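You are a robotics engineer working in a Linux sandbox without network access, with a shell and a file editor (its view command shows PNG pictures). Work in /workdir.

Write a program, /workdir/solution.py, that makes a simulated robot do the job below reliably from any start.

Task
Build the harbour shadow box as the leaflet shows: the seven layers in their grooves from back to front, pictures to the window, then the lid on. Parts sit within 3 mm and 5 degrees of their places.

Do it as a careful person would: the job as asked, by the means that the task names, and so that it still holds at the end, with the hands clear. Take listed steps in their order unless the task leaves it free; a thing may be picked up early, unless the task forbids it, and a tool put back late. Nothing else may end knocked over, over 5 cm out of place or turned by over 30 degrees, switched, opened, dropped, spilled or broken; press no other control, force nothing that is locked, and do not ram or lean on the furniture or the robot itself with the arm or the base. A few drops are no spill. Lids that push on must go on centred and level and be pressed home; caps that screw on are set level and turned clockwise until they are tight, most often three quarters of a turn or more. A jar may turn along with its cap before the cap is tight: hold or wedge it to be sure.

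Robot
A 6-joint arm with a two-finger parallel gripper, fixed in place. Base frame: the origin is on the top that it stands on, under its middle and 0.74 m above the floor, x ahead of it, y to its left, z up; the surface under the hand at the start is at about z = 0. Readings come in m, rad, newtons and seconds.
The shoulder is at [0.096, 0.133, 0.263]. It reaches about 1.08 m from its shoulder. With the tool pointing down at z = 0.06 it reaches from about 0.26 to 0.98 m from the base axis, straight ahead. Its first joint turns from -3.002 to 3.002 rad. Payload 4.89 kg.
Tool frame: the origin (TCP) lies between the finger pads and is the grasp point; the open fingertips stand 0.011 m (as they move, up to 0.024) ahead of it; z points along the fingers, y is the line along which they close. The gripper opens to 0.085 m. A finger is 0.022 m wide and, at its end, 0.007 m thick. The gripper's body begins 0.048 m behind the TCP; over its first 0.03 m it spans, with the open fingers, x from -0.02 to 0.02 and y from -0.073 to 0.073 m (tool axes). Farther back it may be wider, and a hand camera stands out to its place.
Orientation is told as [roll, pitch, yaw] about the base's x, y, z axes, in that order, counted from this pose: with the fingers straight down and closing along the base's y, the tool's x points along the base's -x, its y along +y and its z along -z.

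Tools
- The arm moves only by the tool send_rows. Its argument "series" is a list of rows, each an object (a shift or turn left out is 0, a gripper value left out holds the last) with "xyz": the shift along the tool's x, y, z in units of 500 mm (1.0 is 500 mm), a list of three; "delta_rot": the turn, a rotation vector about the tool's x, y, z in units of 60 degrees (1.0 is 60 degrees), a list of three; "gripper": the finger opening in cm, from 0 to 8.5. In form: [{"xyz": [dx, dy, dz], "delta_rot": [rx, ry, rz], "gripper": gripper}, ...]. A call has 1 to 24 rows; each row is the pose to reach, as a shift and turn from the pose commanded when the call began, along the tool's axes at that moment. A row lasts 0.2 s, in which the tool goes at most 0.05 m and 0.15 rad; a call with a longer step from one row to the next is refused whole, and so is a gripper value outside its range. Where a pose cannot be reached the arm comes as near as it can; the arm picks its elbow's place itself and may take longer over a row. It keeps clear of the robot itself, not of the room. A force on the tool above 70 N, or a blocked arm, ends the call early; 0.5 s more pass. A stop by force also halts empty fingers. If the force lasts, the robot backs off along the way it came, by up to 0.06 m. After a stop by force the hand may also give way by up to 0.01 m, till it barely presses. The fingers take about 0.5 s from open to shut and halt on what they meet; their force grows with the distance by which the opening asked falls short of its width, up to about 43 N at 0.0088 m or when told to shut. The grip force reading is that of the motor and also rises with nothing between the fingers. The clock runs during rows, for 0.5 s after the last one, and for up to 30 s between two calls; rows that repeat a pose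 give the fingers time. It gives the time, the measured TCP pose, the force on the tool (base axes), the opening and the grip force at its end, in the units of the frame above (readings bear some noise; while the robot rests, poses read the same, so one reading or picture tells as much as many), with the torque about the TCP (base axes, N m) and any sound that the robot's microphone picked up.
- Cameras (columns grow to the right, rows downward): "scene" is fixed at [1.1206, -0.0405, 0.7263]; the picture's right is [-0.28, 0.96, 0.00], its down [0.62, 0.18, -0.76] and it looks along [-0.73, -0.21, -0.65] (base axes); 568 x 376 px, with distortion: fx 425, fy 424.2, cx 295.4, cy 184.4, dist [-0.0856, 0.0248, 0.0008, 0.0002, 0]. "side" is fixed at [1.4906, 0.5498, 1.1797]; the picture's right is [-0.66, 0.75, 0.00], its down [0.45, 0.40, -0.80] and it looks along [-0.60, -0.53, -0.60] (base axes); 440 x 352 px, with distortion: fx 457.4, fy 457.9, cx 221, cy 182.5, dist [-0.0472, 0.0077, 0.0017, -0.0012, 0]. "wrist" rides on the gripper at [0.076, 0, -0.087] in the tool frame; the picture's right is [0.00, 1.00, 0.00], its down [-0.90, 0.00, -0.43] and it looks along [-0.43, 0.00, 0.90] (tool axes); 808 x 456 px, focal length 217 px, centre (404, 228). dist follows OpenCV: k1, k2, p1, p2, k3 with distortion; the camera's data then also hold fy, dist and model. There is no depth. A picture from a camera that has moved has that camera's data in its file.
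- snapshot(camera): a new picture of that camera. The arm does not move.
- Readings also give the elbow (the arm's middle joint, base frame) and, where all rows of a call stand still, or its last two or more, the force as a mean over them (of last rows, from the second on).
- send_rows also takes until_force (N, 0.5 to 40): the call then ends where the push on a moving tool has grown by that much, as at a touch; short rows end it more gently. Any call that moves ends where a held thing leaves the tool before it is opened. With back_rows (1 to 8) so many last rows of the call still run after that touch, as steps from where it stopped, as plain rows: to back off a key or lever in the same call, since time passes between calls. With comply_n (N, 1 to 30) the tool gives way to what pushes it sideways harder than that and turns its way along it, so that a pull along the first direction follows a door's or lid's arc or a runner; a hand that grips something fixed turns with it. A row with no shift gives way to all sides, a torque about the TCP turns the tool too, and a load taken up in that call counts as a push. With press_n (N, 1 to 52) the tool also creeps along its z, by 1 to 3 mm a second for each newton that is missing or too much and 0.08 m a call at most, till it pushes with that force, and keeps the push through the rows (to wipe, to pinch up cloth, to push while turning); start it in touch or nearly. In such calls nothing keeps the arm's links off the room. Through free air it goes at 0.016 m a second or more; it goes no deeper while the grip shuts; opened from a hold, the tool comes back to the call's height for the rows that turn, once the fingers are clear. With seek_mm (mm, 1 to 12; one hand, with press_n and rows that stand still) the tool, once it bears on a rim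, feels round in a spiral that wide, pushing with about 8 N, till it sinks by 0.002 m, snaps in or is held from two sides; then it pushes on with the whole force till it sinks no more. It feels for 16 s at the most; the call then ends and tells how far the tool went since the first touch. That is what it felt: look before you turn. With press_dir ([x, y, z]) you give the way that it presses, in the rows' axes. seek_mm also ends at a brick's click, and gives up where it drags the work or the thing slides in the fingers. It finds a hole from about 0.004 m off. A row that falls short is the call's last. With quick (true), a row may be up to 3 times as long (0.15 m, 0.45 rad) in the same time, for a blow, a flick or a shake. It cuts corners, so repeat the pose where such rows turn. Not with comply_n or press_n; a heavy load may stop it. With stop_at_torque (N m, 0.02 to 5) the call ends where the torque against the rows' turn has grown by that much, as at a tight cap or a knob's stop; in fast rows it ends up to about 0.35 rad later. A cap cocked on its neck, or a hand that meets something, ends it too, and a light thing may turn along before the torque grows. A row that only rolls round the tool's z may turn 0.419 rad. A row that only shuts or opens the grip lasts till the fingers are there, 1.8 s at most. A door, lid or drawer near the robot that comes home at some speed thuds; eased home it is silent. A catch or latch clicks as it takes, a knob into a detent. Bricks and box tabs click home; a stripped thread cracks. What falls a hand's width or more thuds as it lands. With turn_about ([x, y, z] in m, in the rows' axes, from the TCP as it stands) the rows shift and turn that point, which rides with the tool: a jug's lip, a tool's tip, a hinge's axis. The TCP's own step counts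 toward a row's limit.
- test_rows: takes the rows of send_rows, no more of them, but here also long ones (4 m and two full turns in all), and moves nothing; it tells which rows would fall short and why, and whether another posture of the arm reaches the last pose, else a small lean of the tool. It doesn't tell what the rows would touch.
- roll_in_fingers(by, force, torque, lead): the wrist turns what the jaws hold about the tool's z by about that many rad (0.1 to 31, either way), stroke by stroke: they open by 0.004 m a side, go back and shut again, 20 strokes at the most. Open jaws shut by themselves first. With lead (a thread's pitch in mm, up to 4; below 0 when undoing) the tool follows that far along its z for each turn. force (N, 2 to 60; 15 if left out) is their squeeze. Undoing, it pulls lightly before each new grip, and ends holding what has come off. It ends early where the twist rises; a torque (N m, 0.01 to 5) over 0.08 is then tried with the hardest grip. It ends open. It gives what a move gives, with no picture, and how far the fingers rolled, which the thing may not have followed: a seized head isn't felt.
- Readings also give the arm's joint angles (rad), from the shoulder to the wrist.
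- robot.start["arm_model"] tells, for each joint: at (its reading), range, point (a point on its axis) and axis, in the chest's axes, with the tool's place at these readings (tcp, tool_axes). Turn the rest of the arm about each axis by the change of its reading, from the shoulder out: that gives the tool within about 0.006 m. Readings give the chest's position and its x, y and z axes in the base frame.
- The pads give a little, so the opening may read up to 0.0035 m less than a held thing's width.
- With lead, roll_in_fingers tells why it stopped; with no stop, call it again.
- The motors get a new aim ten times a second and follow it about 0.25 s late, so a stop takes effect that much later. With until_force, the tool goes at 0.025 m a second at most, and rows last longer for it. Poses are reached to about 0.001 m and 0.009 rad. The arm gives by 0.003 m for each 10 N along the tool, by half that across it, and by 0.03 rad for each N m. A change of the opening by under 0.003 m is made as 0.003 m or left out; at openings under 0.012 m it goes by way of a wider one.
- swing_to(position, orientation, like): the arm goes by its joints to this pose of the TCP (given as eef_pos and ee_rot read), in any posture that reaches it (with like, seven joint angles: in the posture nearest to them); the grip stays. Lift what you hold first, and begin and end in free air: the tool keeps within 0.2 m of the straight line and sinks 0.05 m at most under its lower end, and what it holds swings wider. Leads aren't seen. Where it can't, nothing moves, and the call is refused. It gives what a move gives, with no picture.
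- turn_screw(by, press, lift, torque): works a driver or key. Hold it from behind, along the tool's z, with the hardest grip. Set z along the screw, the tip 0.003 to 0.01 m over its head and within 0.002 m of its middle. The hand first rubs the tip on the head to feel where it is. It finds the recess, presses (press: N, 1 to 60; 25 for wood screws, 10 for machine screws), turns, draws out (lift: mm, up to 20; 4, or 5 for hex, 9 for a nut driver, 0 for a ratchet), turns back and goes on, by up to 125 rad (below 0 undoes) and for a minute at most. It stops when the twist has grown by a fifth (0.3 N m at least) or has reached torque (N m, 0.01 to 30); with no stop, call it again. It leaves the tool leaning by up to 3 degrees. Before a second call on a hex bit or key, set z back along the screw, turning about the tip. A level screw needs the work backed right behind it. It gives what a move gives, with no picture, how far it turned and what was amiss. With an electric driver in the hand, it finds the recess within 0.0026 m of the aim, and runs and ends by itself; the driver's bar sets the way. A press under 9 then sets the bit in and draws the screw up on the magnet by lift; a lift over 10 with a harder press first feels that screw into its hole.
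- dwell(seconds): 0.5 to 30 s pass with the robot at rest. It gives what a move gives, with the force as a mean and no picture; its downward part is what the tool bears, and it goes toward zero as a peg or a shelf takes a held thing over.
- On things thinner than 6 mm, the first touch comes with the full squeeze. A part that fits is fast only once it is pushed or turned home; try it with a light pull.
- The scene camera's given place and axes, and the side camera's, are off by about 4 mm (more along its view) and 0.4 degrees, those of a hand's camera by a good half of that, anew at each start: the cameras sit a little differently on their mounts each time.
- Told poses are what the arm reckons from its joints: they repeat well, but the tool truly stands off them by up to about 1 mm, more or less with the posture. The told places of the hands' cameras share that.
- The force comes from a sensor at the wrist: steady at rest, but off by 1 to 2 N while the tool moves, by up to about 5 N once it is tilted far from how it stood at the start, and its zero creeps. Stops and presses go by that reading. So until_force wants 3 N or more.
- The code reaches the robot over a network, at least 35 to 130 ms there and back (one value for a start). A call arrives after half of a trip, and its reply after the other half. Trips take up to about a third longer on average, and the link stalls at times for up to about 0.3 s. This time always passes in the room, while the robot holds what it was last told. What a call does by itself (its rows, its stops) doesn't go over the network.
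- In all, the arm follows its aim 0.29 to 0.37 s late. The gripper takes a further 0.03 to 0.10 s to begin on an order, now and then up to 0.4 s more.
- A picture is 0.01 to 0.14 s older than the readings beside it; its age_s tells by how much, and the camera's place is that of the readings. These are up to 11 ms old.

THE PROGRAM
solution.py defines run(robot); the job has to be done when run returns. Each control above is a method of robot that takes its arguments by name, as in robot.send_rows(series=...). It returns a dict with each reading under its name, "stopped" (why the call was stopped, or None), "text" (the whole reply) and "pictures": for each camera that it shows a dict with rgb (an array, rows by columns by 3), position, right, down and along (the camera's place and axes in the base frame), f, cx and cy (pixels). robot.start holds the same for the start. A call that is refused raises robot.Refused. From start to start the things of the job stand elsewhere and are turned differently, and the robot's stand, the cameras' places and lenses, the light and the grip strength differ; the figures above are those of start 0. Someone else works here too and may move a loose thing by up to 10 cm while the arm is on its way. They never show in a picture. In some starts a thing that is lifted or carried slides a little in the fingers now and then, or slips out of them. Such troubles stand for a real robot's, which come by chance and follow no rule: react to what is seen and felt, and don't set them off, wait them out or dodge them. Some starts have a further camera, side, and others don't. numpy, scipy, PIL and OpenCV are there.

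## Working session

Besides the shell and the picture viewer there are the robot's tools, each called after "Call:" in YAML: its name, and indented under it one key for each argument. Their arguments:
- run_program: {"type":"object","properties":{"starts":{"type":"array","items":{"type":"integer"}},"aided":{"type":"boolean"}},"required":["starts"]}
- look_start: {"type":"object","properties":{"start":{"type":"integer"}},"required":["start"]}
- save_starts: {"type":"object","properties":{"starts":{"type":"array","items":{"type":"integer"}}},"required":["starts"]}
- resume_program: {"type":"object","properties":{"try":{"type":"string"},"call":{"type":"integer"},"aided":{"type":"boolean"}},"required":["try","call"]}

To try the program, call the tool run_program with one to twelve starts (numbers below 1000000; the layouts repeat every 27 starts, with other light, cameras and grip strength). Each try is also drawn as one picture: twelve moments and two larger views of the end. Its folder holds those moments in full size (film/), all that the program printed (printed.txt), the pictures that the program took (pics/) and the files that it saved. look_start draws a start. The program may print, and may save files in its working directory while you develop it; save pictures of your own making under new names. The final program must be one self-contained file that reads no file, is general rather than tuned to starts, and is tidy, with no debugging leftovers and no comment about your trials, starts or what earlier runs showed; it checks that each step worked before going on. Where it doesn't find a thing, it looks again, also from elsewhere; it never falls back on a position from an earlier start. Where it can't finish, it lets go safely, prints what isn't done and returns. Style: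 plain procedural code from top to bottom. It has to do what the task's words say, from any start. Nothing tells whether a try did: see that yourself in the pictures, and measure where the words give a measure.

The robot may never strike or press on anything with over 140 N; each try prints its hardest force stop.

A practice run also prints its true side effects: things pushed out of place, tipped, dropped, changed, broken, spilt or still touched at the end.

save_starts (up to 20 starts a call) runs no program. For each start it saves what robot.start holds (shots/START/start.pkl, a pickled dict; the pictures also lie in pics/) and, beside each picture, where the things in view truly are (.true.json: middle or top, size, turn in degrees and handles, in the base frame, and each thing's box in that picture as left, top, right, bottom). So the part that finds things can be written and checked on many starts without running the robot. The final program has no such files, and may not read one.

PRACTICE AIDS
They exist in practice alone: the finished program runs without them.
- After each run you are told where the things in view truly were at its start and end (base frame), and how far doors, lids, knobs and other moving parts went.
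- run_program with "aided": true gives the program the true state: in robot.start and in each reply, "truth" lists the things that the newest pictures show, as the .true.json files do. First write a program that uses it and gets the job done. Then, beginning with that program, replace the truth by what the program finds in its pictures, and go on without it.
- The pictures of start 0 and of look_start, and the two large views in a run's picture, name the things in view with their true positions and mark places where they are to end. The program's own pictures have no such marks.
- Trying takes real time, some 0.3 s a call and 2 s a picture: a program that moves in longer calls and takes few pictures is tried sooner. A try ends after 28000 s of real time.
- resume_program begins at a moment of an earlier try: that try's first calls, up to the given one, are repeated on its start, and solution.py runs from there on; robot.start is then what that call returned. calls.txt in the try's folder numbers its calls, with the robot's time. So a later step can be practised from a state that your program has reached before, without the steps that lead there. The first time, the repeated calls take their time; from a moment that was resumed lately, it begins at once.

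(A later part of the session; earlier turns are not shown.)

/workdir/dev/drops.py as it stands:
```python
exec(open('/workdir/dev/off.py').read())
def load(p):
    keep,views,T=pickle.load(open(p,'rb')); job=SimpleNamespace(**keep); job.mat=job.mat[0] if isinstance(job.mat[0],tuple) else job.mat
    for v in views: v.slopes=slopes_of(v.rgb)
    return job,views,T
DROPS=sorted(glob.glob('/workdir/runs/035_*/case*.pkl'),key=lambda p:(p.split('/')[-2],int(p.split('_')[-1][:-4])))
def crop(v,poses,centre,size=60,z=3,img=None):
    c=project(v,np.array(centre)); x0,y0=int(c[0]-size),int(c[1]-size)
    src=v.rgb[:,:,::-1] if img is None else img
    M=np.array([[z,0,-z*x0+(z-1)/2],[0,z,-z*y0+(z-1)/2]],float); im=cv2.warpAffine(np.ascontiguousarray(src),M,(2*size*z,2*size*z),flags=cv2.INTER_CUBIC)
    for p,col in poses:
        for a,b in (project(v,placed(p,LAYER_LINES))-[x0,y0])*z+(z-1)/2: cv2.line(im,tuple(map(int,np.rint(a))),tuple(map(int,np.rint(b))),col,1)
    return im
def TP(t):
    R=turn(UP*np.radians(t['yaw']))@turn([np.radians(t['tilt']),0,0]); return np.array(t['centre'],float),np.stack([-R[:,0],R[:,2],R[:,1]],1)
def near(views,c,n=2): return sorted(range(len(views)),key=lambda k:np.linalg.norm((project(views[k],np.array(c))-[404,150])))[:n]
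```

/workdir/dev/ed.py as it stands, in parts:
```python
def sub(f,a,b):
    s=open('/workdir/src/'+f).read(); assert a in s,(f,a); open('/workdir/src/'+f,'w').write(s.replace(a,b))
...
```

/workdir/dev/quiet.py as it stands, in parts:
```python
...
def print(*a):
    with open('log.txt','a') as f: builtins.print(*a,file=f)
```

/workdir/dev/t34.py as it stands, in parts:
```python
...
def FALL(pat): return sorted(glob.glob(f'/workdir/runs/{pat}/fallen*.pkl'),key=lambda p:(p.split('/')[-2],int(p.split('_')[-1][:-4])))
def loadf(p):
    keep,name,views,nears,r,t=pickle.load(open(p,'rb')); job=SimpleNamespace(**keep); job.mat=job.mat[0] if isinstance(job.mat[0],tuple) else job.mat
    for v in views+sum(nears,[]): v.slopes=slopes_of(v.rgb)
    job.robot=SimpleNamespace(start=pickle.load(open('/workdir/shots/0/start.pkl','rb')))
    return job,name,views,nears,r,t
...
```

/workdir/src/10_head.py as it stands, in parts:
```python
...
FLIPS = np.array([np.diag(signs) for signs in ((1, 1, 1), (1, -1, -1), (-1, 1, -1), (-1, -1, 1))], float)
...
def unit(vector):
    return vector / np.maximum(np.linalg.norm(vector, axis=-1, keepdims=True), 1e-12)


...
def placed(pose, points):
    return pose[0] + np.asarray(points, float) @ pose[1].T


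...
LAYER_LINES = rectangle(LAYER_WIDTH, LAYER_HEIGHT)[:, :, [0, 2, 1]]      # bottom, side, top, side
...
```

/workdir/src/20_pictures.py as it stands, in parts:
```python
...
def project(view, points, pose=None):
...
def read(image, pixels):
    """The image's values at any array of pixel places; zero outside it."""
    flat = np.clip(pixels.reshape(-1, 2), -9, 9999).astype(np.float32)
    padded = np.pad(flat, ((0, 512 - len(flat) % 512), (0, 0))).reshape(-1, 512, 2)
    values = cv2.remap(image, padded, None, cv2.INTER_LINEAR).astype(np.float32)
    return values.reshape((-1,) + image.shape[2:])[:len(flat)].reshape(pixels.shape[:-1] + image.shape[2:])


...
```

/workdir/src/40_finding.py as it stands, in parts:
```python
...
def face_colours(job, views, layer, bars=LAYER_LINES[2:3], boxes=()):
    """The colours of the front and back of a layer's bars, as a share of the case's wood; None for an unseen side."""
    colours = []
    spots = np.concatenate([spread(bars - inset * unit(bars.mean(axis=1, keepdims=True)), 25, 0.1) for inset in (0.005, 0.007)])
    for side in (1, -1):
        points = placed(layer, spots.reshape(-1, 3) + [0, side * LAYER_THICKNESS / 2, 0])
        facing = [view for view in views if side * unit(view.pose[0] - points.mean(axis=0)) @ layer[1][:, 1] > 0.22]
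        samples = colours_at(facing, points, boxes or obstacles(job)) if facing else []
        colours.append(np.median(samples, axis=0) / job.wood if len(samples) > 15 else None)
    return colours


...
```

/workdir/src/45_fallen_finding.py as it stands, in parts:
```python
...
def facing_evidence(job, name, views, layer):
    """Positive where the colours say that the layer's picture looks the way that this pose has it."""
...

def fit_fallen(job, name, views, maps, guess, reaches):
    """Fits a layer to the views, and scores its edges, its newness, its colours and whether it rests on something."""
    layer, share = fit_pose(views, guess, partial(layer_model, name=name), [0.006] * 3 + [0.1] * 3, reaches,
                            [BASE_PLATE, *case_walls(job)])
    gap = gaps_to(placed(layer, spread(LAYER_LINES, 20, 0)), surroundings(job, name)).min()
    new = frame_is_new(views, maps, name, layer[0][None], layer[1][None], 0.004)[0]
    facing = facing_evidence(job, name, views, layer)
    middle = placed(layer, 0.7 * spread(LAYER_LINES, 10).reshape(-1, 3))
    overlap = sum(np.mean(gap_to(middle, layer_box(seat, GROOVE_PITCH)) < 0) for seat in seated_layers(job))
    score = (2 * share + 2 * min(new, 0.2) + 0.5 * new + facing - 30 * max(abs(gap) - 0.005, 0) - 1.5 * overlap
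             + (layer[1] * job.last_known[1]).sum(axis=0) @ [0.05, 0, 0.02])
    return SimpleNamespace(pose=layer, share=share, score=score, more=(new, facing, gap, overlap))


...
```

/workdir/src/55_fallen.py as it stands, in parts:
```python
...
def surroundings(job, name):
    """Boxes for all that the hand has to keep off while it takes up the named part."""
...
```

```bash
cd /workdir; cat > dev/t49.py <<'EOF'
exec(open('/workdir/dev/t34.py').read().split("if __name__")[0])
rows=[]
for s in (57,60,55,59):
    job,name,views,nears,r,t=loadf(FALL(f'041_start{s}')[0])
    if s in (57,60): r=(r[0],r[1]@FLIPS[1])
    ims=[crop(v,[],t['centre'],size=130,z=1) for v in nears[0]][:4]
    g=np.stack(np.meshgrid(np.linspace(.076,-.076,260),np.linspace(.057,-.057,195)),-1); pts=np.insert(g,1,0,axis=2)
    v=max(nears[0],key=lambda v:abs(unit(v.pose[0]-r[0])@r[1][:,1]))
    w=read(v.rgb,project(v,placed(r,pts))); im=np.zeros((260,260,3),np.uint8); im[:195]=w[...,::-1]
    rows.append(np.hstack(ims+[np.zeros((260,260,3),np.uint8)]*(4-len(ims))+[im]))
    print(s); print((cv2.resize(w[8:-8,8:-8],(3,5),interpolation=cv2.INTER_AREA)/job.wood).reshape(5,-1))
    print(face_colours(job,views+nears[0],r,LAYER_LINES,surroundings(job,name)))
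cv2.imwrite('v/a.png',np.vstack(rows))
EOF
python3 dev/t49.py
```

```text
57
[[0.98 1.04 0.92 0.99 1.06 0.94 0.96 1.03 0.9 ]
 [0.98 1.04 0.92 0.99 0.99 0.8  0.96 1.02 0.89]
 [0.97 1.04 0.93 0.99 0.97 0.75 0.97 1.03 0.91]
 [0.97 1.04 0.92 0.97 1.04 0.92 0.94 1.01 0.89]
 [0.94 1.   0.87 0.94 1.   0.89 0.91 0.97 0.85]]
[array([0.91, 0.96, 0.83], dtype=float32), None]
60
[[0.84 0.9  0.78 0.78 0.83 0.72 0.72 0.77 0.65]
 [0.86 0.92 0.8  0.78 0.78 0.62 0.72 0.77 0.64]
 [0.87 0.94 0.82 0.8  0.77 0.58 0.73 0.78 0.66]
 [0.85 0.92 0.8  0.8  0.86 0.75 0.74 0.79 0.67]
 [0.86 0.92 0.79 0.79 0.85 0.74 0.74 0.79 0.67]]
[array([0.86, 0.93, 0.8 ], dtype=float32), None]
55
[[0.69 0.74 0.78 0.74 0.79 0.84 0.72 0.76 0.81]
 [0.74 0.78 0.83 0.72 0.76 0.81 0.69 0.74 0.77]
 [0.73 0.78 0.82 0.71 0.75 0.8  0.68 0.72 0.75]
 [0.71 0.75 0.79 0.68 0.73 0.76 0.66 0.7  0.72]
 [0.66 0.7  0.73 0.64 0.68 0.7  0.64 0.67 0.7 ]]
[None, array([0.77, 0.82, 0.87], dtype=float32)]
59
[[0.75 0.8  0.84 0.77 0.82 0.87 0.75 0.79 0.84]
 [0.79 0.83 0.88 0.76 0.8  0.85 0.71 0.75 0.79]
 [0.77 0.81 0.86 0.74 0.78 0.82 0.68 0.72 0.75]
 [0.74 0.78 0.82 0.72 0.76 0.8  0.68 0.71 0.74]
 [0.64 0.67 0.7  0.67 0.71 0.73 0.66 0.7  0.72]]
[None, array([0.71, 0.75, 0.79], dtype=float32)]
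```

View /workdir/v/a.png

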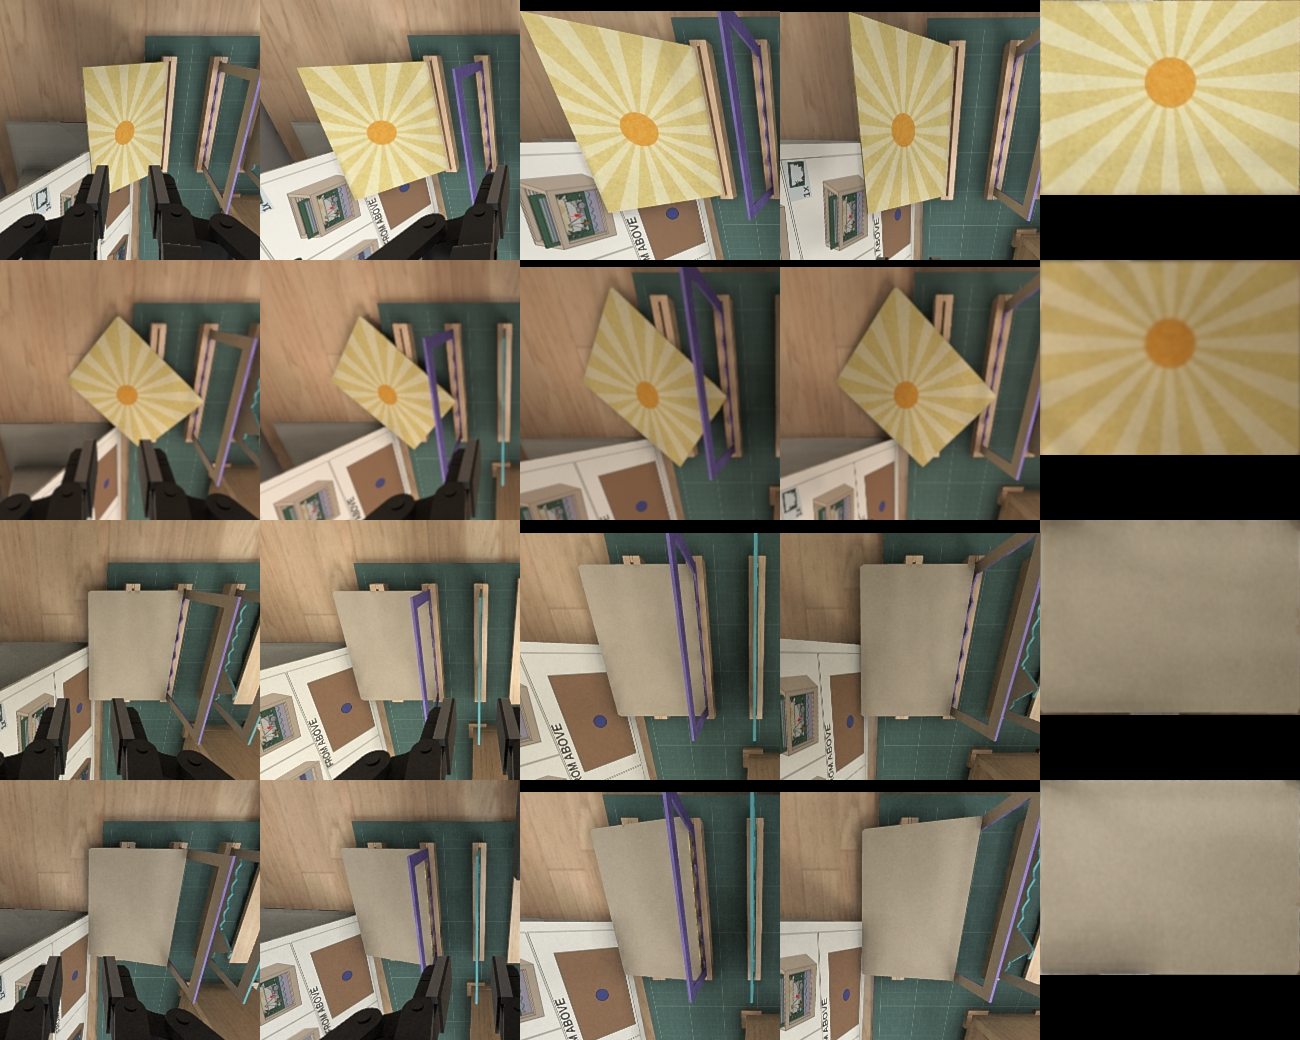

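```bash
cd /workdir; cat > /tmp/e.py <<'EOF'
exec(open('/workdir/dev/ed.py').read())
F='45_fallen_finding.py'
sub(F,'''def fit_fallen(''','''def disc_evidence(job, views, layer):
    """The same for the sun layer, going by the orange disc that lies above the middle of its picture."""
    above, below = (face_colours(job, views, layer, np.array([[(-0.005, 0, z), (0.005, 0, z)]]), surroundings(job, "sun"))
                    for z in (0.022, -0.022))
    return sum(0.15 - abs(min(np.log(upper[0] / upper[2] * lower[2] / lower[0]), 0.3) - expected)
               for upper, lower, expected in zip(above, below, (0.3, 0)) if upper is not None and lower is not None)


def fit_fallen(''')
sub(F,'''    facing = facing_evidence(job, name, views, layer)
''','''    facing = disc_evidence(job, views, layer) if name == "sun" else facing_evidence(job, name, views, layer)
''')
sub('40_finding.py','np.median(samples, axis=0) / job.wood if','(np.median(samples, axis=0) + 0.5) / job.wood if')
EOF
python3 /tmp/e.py; (python3 dev/t34.py 041_start57; python3 dev/t34.py 041_start60; python3 dev/t34.py 041_start55;python3 dev/t34.py 041_start58) & (python3 dev/t34.py 040_start45;  python3 dev/t34.py 041_start63;  python3 dev/t34.py 041_start59; python3 dev/t34.py 040_start53 0; python3 dev/t34.py 040_start52 0) > /tmp/o2; wait; cat /tmp/o2
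```

```text
041_start57/fallen_69 sun 39 was [-0.  0.  0.] [-1. -1.] now [-0. -0. -0.] [1. 1.] 30s
    RECOVER grip 0 0 4 1.247 [25.82 14.22] [-0.03  0.    0.04] [ 0.  0. -1.] [-0.01  0.2  -0.98] 0.002 0.951
    opening 0.024 [0. 0. 6.] 1.9355192184448242
041_start60/fallen_69 sun 12 was [-0.  0. -0.] [-0.93 -0.94] now [-0. -0.  0.] [0.93 0.94] 30s
    RECOVER grip 0 0 4 3.967 [2.13 4.3 ] [0.07 0.   0.01] [-0.87  0.   -0.5 ] [-0.82 -0.04 -0.58] -0.865 0.948
    opening 0.024 [0. 0. 6.] 1.828782081604004
041_start55/fallen_69 sun 180 was [-0. -0.  1.] [1. 1.] now [-0. -0.  1.] [1. 1.] 30s
    RECOVER grip 0 0 4 3.603 [1.47 8.31] [0.07 0.   0.02] [-1.  0.  0.] [-0.64  0.01 -0.77] 1.579 0.95
    opening 0.024 [ 0. -8. 35.] 2.0992465019226074
041_start58/fallen_69 sun 125 was [ 1. -1.  1.] [1. 1.] now [ 1. -1.  1.] [1. 1.] 32s
    RECOVER grip 1 6 4 2.441 [15.88 11.42] [ 0.06  0.   -0.03] [-0.87  0.   -0.5 ] [-0.86 -0.22 -0.46] -0.26 0.95
    opening 0.024 [0. 0. 6.] 2.0761983394622803
040_start45/fallen_75 sun 90 was [ 2.  0. -0.] [-1. -1.] now [ 2. -0.  0.] [1. 1.] 31s
    RECOVER grip 0 0 1 0.646 [5.31 2.15] [0.01 0.   0.04] [ 0.  0. -1.] [ 0.01  0.01 -1.  ] 0.274 0.95
    opening 0.024 [ 0.  0. 35.] 2.487349033355713
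041_start63/fallen_69 sun 180 was [ 1. -1.  3.] [1. 1.] now [ 1. -1.  3.] [1. 1.] 30s
    RECOVER grip 0 0 4 3.409 [1.96 7.41] [-0.06  0.   -0.04] [1. 0. 0.] [ 0.64  0.   -0.77] -1.601 1.26
    opening 0.024 [ 0.  0. 20.] 2.311452627182007
041_start59/fallen_69 sun 164 was [ 0. -0.  1.] [1. 1.] now [ 0. -0.  1.] [1. 1.] 29s
    RECOVER grip 2 2 4 2.977 [ 9.41 13.14] [0.06 0.   0.02] [-0.97  0.   -0.26] [-0.73 -0.08 -0.68] 1.816 0.949
    opening 0.024 [-8. -8. 35.] 2.238515853881836
040_start53/fallen_73 sun 98 was [ 0. -0.  2.] [1. 1.] now [ 0. -0. -2.] [1. 1.] 31s
    RECOVER grip 0 0 1 0.164 [11.23 17.49] [0.04 0.   0.04] [ 0.  0. -1.] [-0.02 -0.14 -0.99] -0.177 0.948
    opening 0.024 [ 0.  0. 35.] 2.2966082096099854
040_start52/fallen_69 sun 180 was [-0. -1.  0.] [1. 1.] now [-0. -1.  0.] [1. 1.] 27s
    RECOVER grip 0 0 1 0.219 [ 7.42 21.04] [-0.06  0.    0.04] [ 0.  0. -1.] [-0.53 -0.85  0.  ] -0.551 0.949
    opening 0.024 [0. 0. 6.] 1.722325325012207
```

```bash
cd /workdir; ls; wc -l src/*.py; cat dev/build.sh
```

```text
dev
pics
runs
shots
solution.py
src
src_v1
src_v2
start0
v
  184 src/10_head.py
  252 src/20_pictures.py
  100 src/30_arm.py
  246 src/40_finding.py
  171 src/45_fallen_finding.py
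  158 src/50_layers.py
  298 src/55_fallen.py
  138 src/60_lid.py
   36 src/90_run.py
 1583 total
#!/bin/bash
cd /workdir
cat src/*.py dev/devnote.py $1 > solution.py
python3 -m py_compile solution.py && wc -l solution.py
rm -rf __pycache__
```

```bash
cd /workdir; cat src/10_head.py src/20_pictures.py src/30_arm.py
```

```text
"""Builds the harbour shadow box: seven layers into their grooves, back to front, then the lid.

Lengths are in metres, angles in radians. A pose is a pair (position, axes as columns).
A layer's axes are: along its width, out of its picture, up. The case's are: along its
length, out of its window, up, from the middle of its rim. The lid's start at its top face.
"""
from functools import partial
from itertools import product
from math import cos, sin
from types import SimpleNamespace

import cv2
import numpy as np
from scipy.optimize import least_squares, linear_sum_assignment
from scipy.spatial.transform import Rotation

# The layers in the leaflet's order, each with its paint as a share of the case's wood (R, G, B).
PAINTS = {
    "sun": (0.74, 0.73, 0.57),
    "cloud": (0.90, 0.99, 1.18),
    "cliff": (0.51, 0.55, 0.70),
    "boat": (0.28, 0.61, 0.74),
    "whale": (0.28, 0.46, 0.86),
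    "surf": (0.41, 0.38, 0.76),
    "kelp": (0.33, 0.63, 0.54),
}
# The straight edges of each layer's opening that have room for a finger beside them: both ends (along the width, up), in mm.
OPENING_EDGES = {
    "sun": [],
    "cloud": [(-65, -4, -65, 20), (-20, 42, 8, 42), (65, 26, 65, -4)],
    "cliff": [(-35, 42, 65, 42), (65, 42, 65, -20)],
    "boat": [(-65, -18, -65, 42), (-65, 42, 65, 42), (65, 42, 65, 0)],
    "whale": [(-65, -26, -65, 42), (-65, 42, 65, 42), (65, 42, 65, -26)],
    "surf": [(-65, -26, -65, 42), (-65, 42, 65, 42), (65, 42, 65, -26)],
    "kelp": [(-65, 15, -65, 42), (-65, 42, 65, 42), (65, 42, 65, 15)],
}
BARE_BACK = (0.51, 0.50, 0.50)

LAYER_WIDTH, LAYER_HEIGHT, LAYER_THICKNESS = 0.152, 0.114, 0.002
CASE_LENGTH, CASE_DEPTH, CASE_HEIGHT = 0.1772, 0.1110, 0.138
OPENING_LENGTH, OPENING_DEPTH = 0.1532, 0.0952
GROOVE_PITCH = 0.013
SEATED_TOP = -0.008              # a seated layer's top edge, from the rim
LID_TOP, LID_PLUG = 0.012, 0.006  # from the lid's underside
KNOB_HEIGHT = 0.024
MAT_HALF, MAT_THICKNESS = np.array([0.325, 0.155]), 0.009
STAND_SIZE = np.array([0.166, 0.016, 0.016])
LEAFLET_WIDTH, LEAFLET_HEIGHT, LEAFLET_SLOPE = 0.42, 0.297, 1.04

FINGERTIPS = 0.024               # ahead of the TCP with the fingers nearly shut
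GRIP_DEPTH = 0.019               # of the fingertips below a layer's top edge
CAMERA_IN_TOOL = np.array([0.076, 0.0, -0.087])
HAND_IN_PICTURE = np.array([(340, 240), (315, 290), (260, 298), (85, 456),
                            (723, 456), (548, 298), (493, 290), (468, 240)])
# The hand with its fingers ajar, in the tool's axes: points on the fingers, and balls (x, y, z, radius) for the rest.
AJAR = 0.024
FINGER_POINTS = np.array([(x, side * y, z) for side in (1, -1) for x in (-0.011, 0, 0.011)
                          for y, z in ((0.004, 0.024), (0.012, 0.024), (0.019, 0.024), (0.02, 0.018),
                                       (0.004, 0.012), (0.012, 0.012), (0.021, 0.012), (0.023, 0.004))])
HAND_BALLS = np.array([(x, side * y, z, radius) for side in (1, -1) for x in (-0.005, 0.005)
                       for y, z, radius in ((0.033, -0.012, 0.012), (0.042, -0.036, 0.014), (0.052, -0.062, 0.016))]
                      + [(0, 0, -z, 0.04) for z in (0.09, 0.125, 0.16, 0.2, 0.25)]
                      + [(0, 0, -0.04, 0.021), (-0.038, 0, -0.088, 0.022), (0.055, 0, -0.11, 0.01), (0.083, 0, -0.097, 0.022)])
BASE_PLATE = (np.array([0.0, 0.0, 0.086]), np.eye(3), np.array([0.152, 0.217, 0.018]))   # the robot's own

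CLEAR_HEIGHT = 0.21              # of the TCP, with empty fingers above everything on the mat
LOOK_HEIGHT = 0.33
TURNING_HEIGHT = 0.26            # of a held layer's middle, at which it can be turned any way
ELBOW_LIMIT = -0.06              # its least x
ENTRY_SWING = 0.26               # a layer's yaw as it dips into the opening
LID_SWINGS = (0, -0.5, 0.5, -1, 1, -1.5, 1.5, -2.1, 2.1, -2.6, 2.6, 3.1)
LID_LEANS = (0.44, 0.55, 0.65, 0.3, 0.15, 0, -0.3, 0.85, 1.05)   # of the tool; the first keep the wrist off the robot's own base
LID_OPENING = 0.045              # of the fingers round the knob

UP = np.array([0.0, 0.0, 1.0])
ORIGIN = np.zeros(3), np.eye(3)
FLIPS = np.array([np.diag(signs) for signs in ((1, 1, 1), (1, -1, -1), (-1, 1, -1), (-1, -1, 1))], float)
SMALL_STEPS = np.array([(0.006, 0, 0, 0, 0, 0), (0, 0.004, 0, 0, 0, 0), (0, 0, 0.006, 0, 0, 0), (0, 0.004, 0.006, 0, 0, 0),
                        (0, -0.004, 0.006, 0, 0, 0), (0, 0.003, 0, 0.06, 0, 0), (0, -0.003, 0, 0.06, 0, 0)])
FINGERS_DOWN = np.diag([-1.0, 1.0, -1.0])


class GiveUp(Exception):
    """The job cannot be taken any further."""


# ---------------------------------------------------------------- geometry

def turn(vector):
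    return Rotation.from_rotvec(vector).as_matrix()


def turn_between(start, end):
    return Rotation.from_matrix(end @ start.T).as_rotvec()


def unit(vector):
    return vector / np.maximum(np.linalg.norm(vector, axis=-1, keepdims=True), 1e-12)


def yaw_of(axes):
    return np.arctan2(axes[1, 0], axes[0, 0])


def placed(pose, points):
    return pose[0] + np.asarray(points, float) @ pose[1].T


def chained(first, second):
    """A pose that is given in the axes of the first, in the axes that the first is given in."""
    return placed(first, second[0]), first[1] @ second[1]


def inverse(pose):
    return -pose[0] @ pose[1], pose[1].T


def raised(pose, height):
    return pose[0] + UP * height, pose[1]


def at_height(pose, height):
    return raised(pose, height - pose[0][2])


def tool_axes(yaw, lean=0.0):
    return turn(UP * yaw) @ turn([0, lean, 0]) @ FINGERS_DOWN


def nudged(pose, change):
    """The pose shifted along and turned about its own axes."""
    return pose[0] + pose[1] @ change[:3], pose[1] @ turn(change[3:6])


def rectangle(length, depth):
    """The four sides of a level rectangle, as pairs of ends."""
    corners = np.array([[-1, -1, 0], [1, -1, 0], [1, 1, 0], [-1, 1, 0]]) * [length / 2, depth / 2, 0]
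    return np.stack([corners, np.roll(corners, -1, axis=0)], axis=1)


def spread(lines, count, margin=0.04):
    """Evenly spaced points on each line."""
    share = np.linspace(margin, 1 - margin, count)[:, None]
    return lines[..., :1, :] * (1 - share) + lines[..., 1:, :] * share


def case_box(case):
    return case[0] - UP * CASE_HEIGHT / 2, case[1], np.array([CASE_LENGTH, CASE_DEPTH, CASE_HEIGHT]) / 2


def layer_box(layer, thickness=LAYER_THICKNESS):
    return *layer, np.array([LAYER_WIDTH, thickness, LAYER_HEIGHT]) / 2


def gap_to(points, box):
    """How far each point lies outside the box (middle, axes, half sizes); negative inside."""
    beyond = np.abs((points - box[0]) @ box[1]) - box[2]
    return np.linalg.norm(np.maximum(beyond, 0), axis=-1) + np.minimum(beyond.max(axis=-1), 0)


def hidden(eye, points, box):
    """Whether the box (middle, axes, half sizes) lies between the eye and each point."""
    middle, axes, half = box
    start = (eye - middle) @ axes
    step = (points - eye) @ axes + 1e-9
    low, high = (-half - start) / step, (half - start) / step
    enter, leave = np.minimum(low, high).max(-1), np.maximum(low, high).min(-1)
    return (enter < leave) & (enter < 0.98) & (leave > 0)


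RIM_LINES = np.concatenate([rectangle(CASE_LENGTH, CASE_DEPTH), rectangle(OPENING_LENGTH, OPENING_DEPTH)])
LID_LINES = rectangle(CASE_LENGTH, CASE_DEPTH)
LEAFLET_LINES = rectangle(LEAFLET_WIDTH, LEAFLET_HEIGHT)
LAYER_LINES = rectangle(LAYER_WIDTH, LAYER_HEIGHT)[:, :, [0, 2, 1]]      # bottom, side, top, side
LAYER_OUTWARD = unit(LAYER_LINES.mean(axis=1))


def layer_edges(name=None):
    """The straight edges of a layer, or of the lid taken as one, the outline first, and the way in which each cut face looks."""
    inner = np.insert(np.reshape(OPENING_EDGES.get(name, []), (-1, 2, 2)) / 1000, 1, 0, axis=2)
    lines = np.concatenate([LID_LINES[:, :, [0, 2, 1]] if name == "lid" else LAYER_LINES, inner])
    return lines, np.cross([0, 1, 0], unit(lines[:, 1] - lines[:, 0]))


# ---------------------------------------------------------------- pictures

def slopes_of(image):
    """The products xx, xy and yy of the image's slopes, summed over its colours."""
    soft = cv2.GaussianBlur(image.astype(np.float32), (0, 0), 0.7)
    across = cv2.Sobel(soft, cv2.CV_32F, 1, 0, scale=1 / 8)
    down = cv2.Sobel(soft, cv2.CV_32F, 0, 1, scale=1 / 8)
    return np.dstack([(across * across).sum(2), (across * down).sum(2), (down * down).sum(2)])


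def make_view(picture, on_hand, mount):
    """A picture with its camera's pose, its slopes and the part of it that the hand leaves free."""
    rgb = np.ascontiguousarray(picture["rgb"], np.uint8)
    free = np.ones(rgb.shape[:2], np.uint8)
    if on_hand:
        cv2.fillPoly(free, [HAND_IN_PICTURE.astype(np.int32)], 0)
    free[:2] = free[-2:] = free[:, :2] = free[:, -2:] = 0
    told = np.array(picture["position"], float), np.stack([picture[k] for k in ("right", "down", "along")], axis=1)
    return SimpleNamespace(rgb=rgb, slopes=slopes_of(rgb), free=free, told=told,
                           pose=nudged(told, mount) if on_hand else told,
                           focal=np.array([picture["f"], picture.get("fy", picture["f"])]),
                           centre=np.array([picture["cx"], picture["cy"]]) - 0.5, dist=picture.get("dist"))


def project(view, points, pose=None):
    eye, axes = pose or view.pose
    local = (points - eye) @ axes
    flat = local[..., :2] / np.maximum(local[..., 2:], 1e-4)
    if view.dist is not None:
        k1, k2, p1, p2, k3 = view.dist
        x, y = np.moveaxis(np.clip(flat, -1.2, 1.2), -1, 0)
        r2 = x * x + y * y
        gain = 1 + r2 * (k1 + r2 * (k2 + r2 * k3))
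        flat = np.stack([x * gain + 2 * p1 * x * y + p2 * (r2 + 2 * x * x),
                         y * gain + 2 * p2 * x * y + p1 * (r2 + 2 * y * y)], axis=-1)
    return view.centre + view.focal * flat


def read(image, pixels):
    """The image's values at any array of pixel places; zero outside it."""
    flat = np.clip(pixels.reshape(-1, 2), -9, 9999).astype(np.float32)
    padded = np.pad(flat, ((0, 512 - len(flat) % 512), (0, 0))).reshape(-1, 512, 2)
    values = cv2.remap(image, padded, None, cv2.INTER_LINEAR).astype(np.float32)
    return values.reshape((-1,) + image.shape[2:])[:len(flat)].reshape(pixels.shape[:-1] + image.shape[2:])


def in_sight(view, points, boxes=()):
    seen = read(view.free, project(view, points)) > 0
    for box in boxes:
        seen &= ~hidden(view.pose[0], points, box)
    return seen


def slope_along(slopes, x, y):
    return np.sqrt(np.maximum(slopes[..., 0] * x * x + 2 * slopes[..., 1] * x * y + slopes[..., 2] * y * y, 0))


def edge_strength(slopes, along):
    """From 0 to 1: how clearly an edge runs in this direction of the picture."""
    x, y = along[..., 0], along[..., 1]
    contrast = slope_along(slopes, y, -x) - 1.5 * slope_along(slopes, x, y)
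    contrast = np.maximum(contrast - 1, 0)
    return contrast / (contrast + 8)


def plane_grid(middle, half_size, height, cell):
    steps = np.arange(-half_size, half_size, cell)
    x, y = np.meshgrid(middle[0] + steps, middle[1] + steps)
    return np.stack([x, y, np.full_like(x, height)], axis=-1)


def is_green(colours, over_red=1.06):
    red, green, blue = np.moveaxis(colours, -1, 0)
    return (green > over_red * red + 2) & (blue > 0.93 * red) & (green > 0.85 * blue) & (green < 1.4 * blue)


def is_blue(colours):
    red, green, blue = np.moveaxis(colours, -1, 0)
    return (blue > 1.3 * red + 5) & (blue > 1.3 * green + 5)


def sweep_plane(views, middle, half_size, height, lines, count, boxes=()):
    """Level poses at this height at which the views agree best on edges along the given lines."""
    cell = 0.002
    grid = plane_grid(middle, half_size, height, cell).astype(np.float32)
    maps = []
    for view in views:
        pixels = project(view, grid).astype(np.float32)
        seen = in_sight(view, grid, boxes) & (unit(view.pose[0] - grid)[..., 2] > 0.5)
        slopes = read(cv2.GaussianBlur(view.slopes, (0, 0), 0.8), pixels[seen])
        maps.append((seen, slopes, np.gradient(pixels, axis=1)[seen], np.gradient(pixels, axis=0)[seen]))
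    votes = sum(seen.astype(np.float32) for seen, *_ in maps)
    crosswise = (np.abs(lines[:, 0, 1] - lines[:, 1, 1]) > 1e-6).astype(int)
    reach = int(np.linalg.norm(lines, axis=-1).max() / cell) + 2
    best, best_angle = np.zeros_like(votes), np.zeros_like(votes)
    for first in np.radians(np.arange(0, 90, 1.5)):
        angles = float(first), float(first) + np.pi / 2
        strengths = np.zeros((2,) + votes.shape, np.float32)
        for strength, angle in zip(strengths, angles):
            for seen, slopes, per_x, per_y in maps:
                strength[seen] += np.sqrt(edge_strength(slopes, unit(per_x * cos(angle) + per_y * sin(angle))))
        strengths = (strengths / (votes + 0.3)) ** 2 * (votes > 1)
        for k, angle in enumerate(angles):
            score = 0
            for across in set(crosswise):
                spots = spread(lines[crosswise == across], 120, 0).reshape(-1, 3) @ turn(UP * angle).T
                kernel = np.zeros((2 * reach + 1, 2 * reach + 1), np.float32)
                np.add.at(kernel, tuple(np.rint(spots[:, 1::-1].T / cell).astype(int) + reach), 1 / (120 * len(lines)))
                score = score + cv2.filter2D(strengths[k ^ across], -1, kernel, borderType=cv2.BORDER_CONSTANT)
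            best_angle[score > best] = angle
            best = np.maximum(best, score)
    found = []
    for _ in range(count):
        at = np.unravel_index(best.argmax(), best.shape)
        pose = grid[at].astype(float), turn(UP * best_angle[at])
        found.append(pose)
        near = np.abs(placed(inverse(pose), grid))
        best[(near[..., 0] < 0.04) & (near[..., 1] < 0.008)] = 0
    return found


def softened(views, width):
    return [SimpleNamespace(**{**vars(view), "slopes": cv2.GaussianBlur(view.slopes, (0, 0), width)}) for view in views]


def outline_score(views, lines, boxes=(), count=12):
    """From 0 to 1, for each flat outline: how well those views that don't see it edge-on show edges along it."""
    points = spread(lines, count)
    normal = unit(np.cross(lines[:, 0, 1] - lines[:, 0, 0], lines[:, 1, 1] - lines[:, 1, 0]))
    total = in_view = 0
    for view in views:
        facing = np.abs((unit(view.pose[0] - lines[:, 0, 0]) * normal).sum(axis=1))
        pixels, seen = project(view, points), in_sight(view, points, boxes) * np.minimum(facing / 0.35, 1)[:, None, None]
        strength = edge_strength(read(view.slopes, pixels), unit(pixels[..., -1:, :] - pixels[..., :1, :]))
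        total, in_view = total + (strength * seen).sum(axis=(-1, -2)), in_view + seen.sum(axis=(-1, -2))
    return total / np.maximum(in_view, 3 * count)


def find_edge_points(view, lines, twins, reach, boxes):
    """For points along each line, the pixel nearby at which the picture has that edge.

    A twin is a second edge that runs beside its line, like the two borders of a layer's cut face.
    """
    points = spread(lines, 24)
    pixels, beside = project(view, points), project(view, spread(twins, 24))
    along = np.broadcast_to(unit(pixels[:, -1:] - pixels[:, :1]), pixels.shape)
    normal = along[..., ::-1] * [1, -1]
    offsets = np.arange(-reach, reach + 0.01, 0.25)
    probes = offsets[:, None] * normal[:, :, None]
    seen = in_sight(view, points, boxes)
    strength = sum(weight * edge_strength(read(view.slopes, at[:, :, None] + probes), along[:, :, None])
                   for weight, at in ((0.6, pixels), (0.4, beside))) * seen[..., None]
    shared = cv2.blur(strength.transpose(1, 0, 2).reshape(24, -1), (1, 7)).reshape(24, len(lines), -1)
    strength = np.sqrt(strength * shared.transpose(1, 0, 2)) * (1 - 0.25 * (offsets / reach) ** 2)
    peak = np.clip(strength.argmax(-1), 1, len(offsets) - 2)
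    before, top, after = (np.take_along_axis(strength, peak[..., None] + k, -1)[..., 0] for k in (-1, 0, 1))
    good = (top > 0.12) & (top >= before) & (top >= after)
    shift = offsets[peak] + 0.125 * (after - before) / np.maximum(2 * top - before - after, 1e-6)
    return np.nonzero(good)[0], (pixels + shift[..., None] * normal)[good], seen.sum()


def line_misses(view, lines, index, pixels, pose=None):
    ends = project(view, lines, pose)[index]
    return ((pixels - ends[:, 0]) * unit(ends[:, 1] - ends[:, 0])[:, ::-1] * [1, -1]).sum(-1)


def fit_pose(views, pose, model, slack, reaches, boxes=()):
    """Fits a thing's edges to the views. Gives its pose and the share of its edges that was seen there.

    model(pose, eye) gives the lines and their twins in the thing's own axes; slack is how far
    each of the six coordinates is expected to be off.
    """
    slack = np.asarray(slack, float)
    change = np.zeros(6)
    for reach in reaches:
        now = nudged(pose, change * slack)
        shapes = [model(now, view.pose[0]) for view in views]
        found = [find_edge_points(view, placed(now, lines), placed(now, twins), reach, boxes)
                 for view, (lines, twins) in zip(views, shapes)]

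        def misses(change):
            trial = nudged(pose, change * slack)
            return np.concatenate([line_misses(view, placed(trial, lines), index, pixels)
                                   for view, (lines, _), (index, pixels, _) in zip(views, shapes, found)] + [change])

        fit = least_squares(misses, change, loss="cauchy", f_scale=max(0.4, reach / 5), max_nfev=15)
        change = fit.x
    return nudged(pose, change * slack), (np.abs(fit.fun[:-6]) < 0.8).sum() / max(sum(f[2] for f in found), 30)


def rim_model(pose, eye):
    return RIM_LINES, RIM_LINES


def lid_model(pose, eye):
    """The lid's outline as seen from the eye, and the border of its top face."""
    shows = ((placed(inverse(pose), eye) - LID_LINES[:, 0]) * LID_LINES.mean(axis=1)).sum(-1) > 0
    return LID_LINES - shows[:, None, None] * UP * (LID_TOP - LID_PLUG), LID_LINES


def layer_model(pose, eye, name=None):
    """A layer's edges as seen from the eye, and the other border of those cut faces that show."""
    lines, outward = layer_edges(name)
    local = (eye - pose[0]) @ pose[1]
    near = np.array([0, np.copysign(LAYER_THICKNESS / 2, local[1]), 0])
    shows = ((local - lines[:, 0]) * outward).sum(-1) > 0
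    return lines + np.where(shows, -1, 1)[:, None, None] * near, lines + near


def standing_model(pose, eye):
    """As layer_model, without the foot that a stand hides."""
    foot = [-1, -1, 0.025 - LAYER_HEIGHT / 2]
    return tuple(np.maximum(lines[1:], foot) for lines in layer_model(pose, eye))


def best_shift(view, lines, axes, most=0.012):
    """The small shift within a plane that lays the lines best over the view's edges."""
    shifts = plane_grid((0, 0), most, 0.0, 0.0007).reshape(-1, 3) @ axes.T
    pixels = project(view, spread(lines, 16) + shifts[:, None, None])
    along = unit(pixels[:, :, -1:] - pixels[:, :, :1])
    strength = edge_strength(read(view.slopes, pixels), along) * read(view.free, pixels)
    return shifts[strength.sum(axis=(1, 2)).argmax()]


def calibrate(views, case):
    """Fits the hand camera's error on its mount together with the case's pose."""
    slack = np.array([0.003] * 3 + [0.005] * 3 + [0.01, 0.01, 0.01, 1e-6, 1e-6, 0.05])
    change = np.zeros(12)
    for reach in (3, 2.5, 1.5, 1.5):
        found = []
        for view in views:
            lines = placed(nudged(case, (change * slack)[6:]), RIM_LINES)
            if reach > 2:
                lines = lines + best_shift(view, lines, case[1])
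            found.append(find_edge_points(view, lines, lines, reach, ()))

        def misses(change):
            mount, shift = np.split(change * slack, 2)
            lines = placed(nudged(case, shift), RIM_LINES)
            return np.concatenate([line_misses(view, lines, index, pixels, nudged(view.told, mount))
                                   for view, (index, pixels, _) in zip(views, found)] + [change])

        fit = least_squares(misses, change, loss="soft_l1", f_scale=reach / 4, max_nfev=40)
        change = fit.x
        for view in views:
            view.pose = nudged(view.told, (change * slack)[:6])
    share = (np.abs(fit.fun[:-12]) < 0.8).sum() / max(sum(f[2] for f in found), 30)
    return (change * slack)[:6], nudged(case, (change * slack)[6:]), share


def colours_at(views, points, boxes=()):
    return np.concatenate([read(view.rgb, project(view, points))[in_sight(view, points, boxes)] for view in views])


# ---------------------------------------------------------------- the arm

def tool_pose(job):
    return (np.array(job.reply["eef_pos"], float),
            Rotation.from_euler("xyz", job.reply["ee_rot"]).as_matrix() @ FINGERS_DOWN)


def rows_for(job, poses, grip=None):
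    position, axes = job.aim
    rows, last = [], np.zeros(3)
    for place, turned in poses:
        short_way = turn_between(axes, turned) @ axes
        last = min(short_way, short_way - 2 * np.pi * unit(short_way), key=lambda way: np.linalg.norm(way - last))
        rows.append({"xyz": list((place - position) @ axes / 0.5), "delta_rot": list(last / (np.pi / 3))})
    return rows if grip is None else [dict(row, gripper=100 * grip) for row in rows]


def move(job, *path, grip=None, step=0.04, turn_step=0.13, rests=0, **options):
    """Takes the tool through the poses. Gives None, or what ended it early: "touch", "slip" or "reach"."""
    poses, last = [], job.aim
    for pose in path:
        shift, rotation = pose[0] - last[0], turn_between(last[1], pose[1])
        count = int(max(np.linalg.norm(shift) / step, np.linalg.norm(rotation) / turn_step)) + 1
        poses += [(last[0] + shift * k / count, turn(rotation * k / count) @ last[1]) for k in range(1, count + 1)]
        last = pose
    poses += [last] * rests
    for first in range(0, len(poses), 24):
        part = poses[first:first + 24]
        job.reply = job.robot.send_rows(series=rows_for(job, part, grip), **options)
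        position, axes = tool_pose(job)
        if job.reply["stopped"] or "out of reach" in job.reply["text"]:
            job.aim = position, axes
            return "reach" if not job.reply["stopped"] else "slip" if "left the tool" in job.reply["stopped"] else "touch"
        job.aim = part[-1]
    if path and not options:
        job.aim = (last[0] + 0.3 * (position - last[0]), turn(0.2 * turn_between(last[1], axes)) @ last[1])
    return None


def set_grip(job, opening):
    move(job, grip=opening, rests=3)
    return job.reply["gripper_width"]


def in_reach(job, *poses):
    try:
        return "fall short" not in job.robot.test_rows(series=rows_for(job, poses))["text"]
    except job.robot.Refused:
        return False


def joint_places(job, pose):
    """Where the arm's joints would be with the tool at this pose, from the shoulder to the wrist."""
    model = {key: np.array(value) for key, value in job.robot.start["arm_model"].items()}

    def forward(angles):
        frame, places = (np.array(job.robot.start["chest position"]), np.array(job.robot.start["chest axes"]).T), []
        for point, rotation in zip(model["point"], turn(model["axis"] * (angles - model["at"])[:, None])):
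            places.append(placed(frame, point))
            frame = chained(frame, (point - rotation @ point, rotation))
        return np.array(places), chained(frame, (model["tcp"], model["tool_axes"].T))

    def misses(angles):
        position, axes = forward(angles)[1]
        return np.concatenate([position - pose[0], 0.2 * (axes - pose[1]).ravel(), 0.002 * (angles - model["at"])])

    return forward(least_squares(misses, model["at"], ftol=1e-3, xtol=1e-3).x)[0]


def elbow_is_clear(job, pose):
    """Whether the elbow stays over the robot's own base, and so off whatever stands behind it."""
    return joint_places(job, pose)[3, 0] > ELBOW_LIMIT


def wrist_yaw(axes):
    """The tool's yaw, counted within the range that the wrist can turn through."""
    turned = axes @ FINGERS_DOWN
    return (np.arctan2(turned[1, 0] - turned[0, 1], turned[0, 0] + turned[1, 1]) + 4.0) % (2 * np.pi) - 4.0


def way_to(job, pose, height):
    """Up to the height, across, and down to the pose."""
    start, end = (at_height(p, max(p[0][2], height)) for p in (job.aim, pose))
    path = [start, end, pose]
    swing = wrist_yaw(end[1]) - wrist_yaw(start[1])
    if abs(swing) > 2.5:
        path.insert(1, ((start[0] + end[0]) / 2, tool_axes(wrist_yaw(start[1]) + swing / 2)))
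    return [p for p, before in zip(path, [job.aim] + path)
            if np.linalg.norm(p[0] - before[0]) > 1e-4 or np.linalg.norm(turn_between(before[1], p[1])) > 1e-3]


def snapshot(job, camera="wrist"):
    return make_view(job.robot.snapshot(camera=camera)["pictures"][camera], camera == "wrist", job.mount)


def look_from(job, position, axes):
    move(job, *way_to(job, (position, axes), CLEAR_HEIGHT), rests=1)
    return SimpleNamespace(**vars(snapshot(job)), tool=(position, axes))
```

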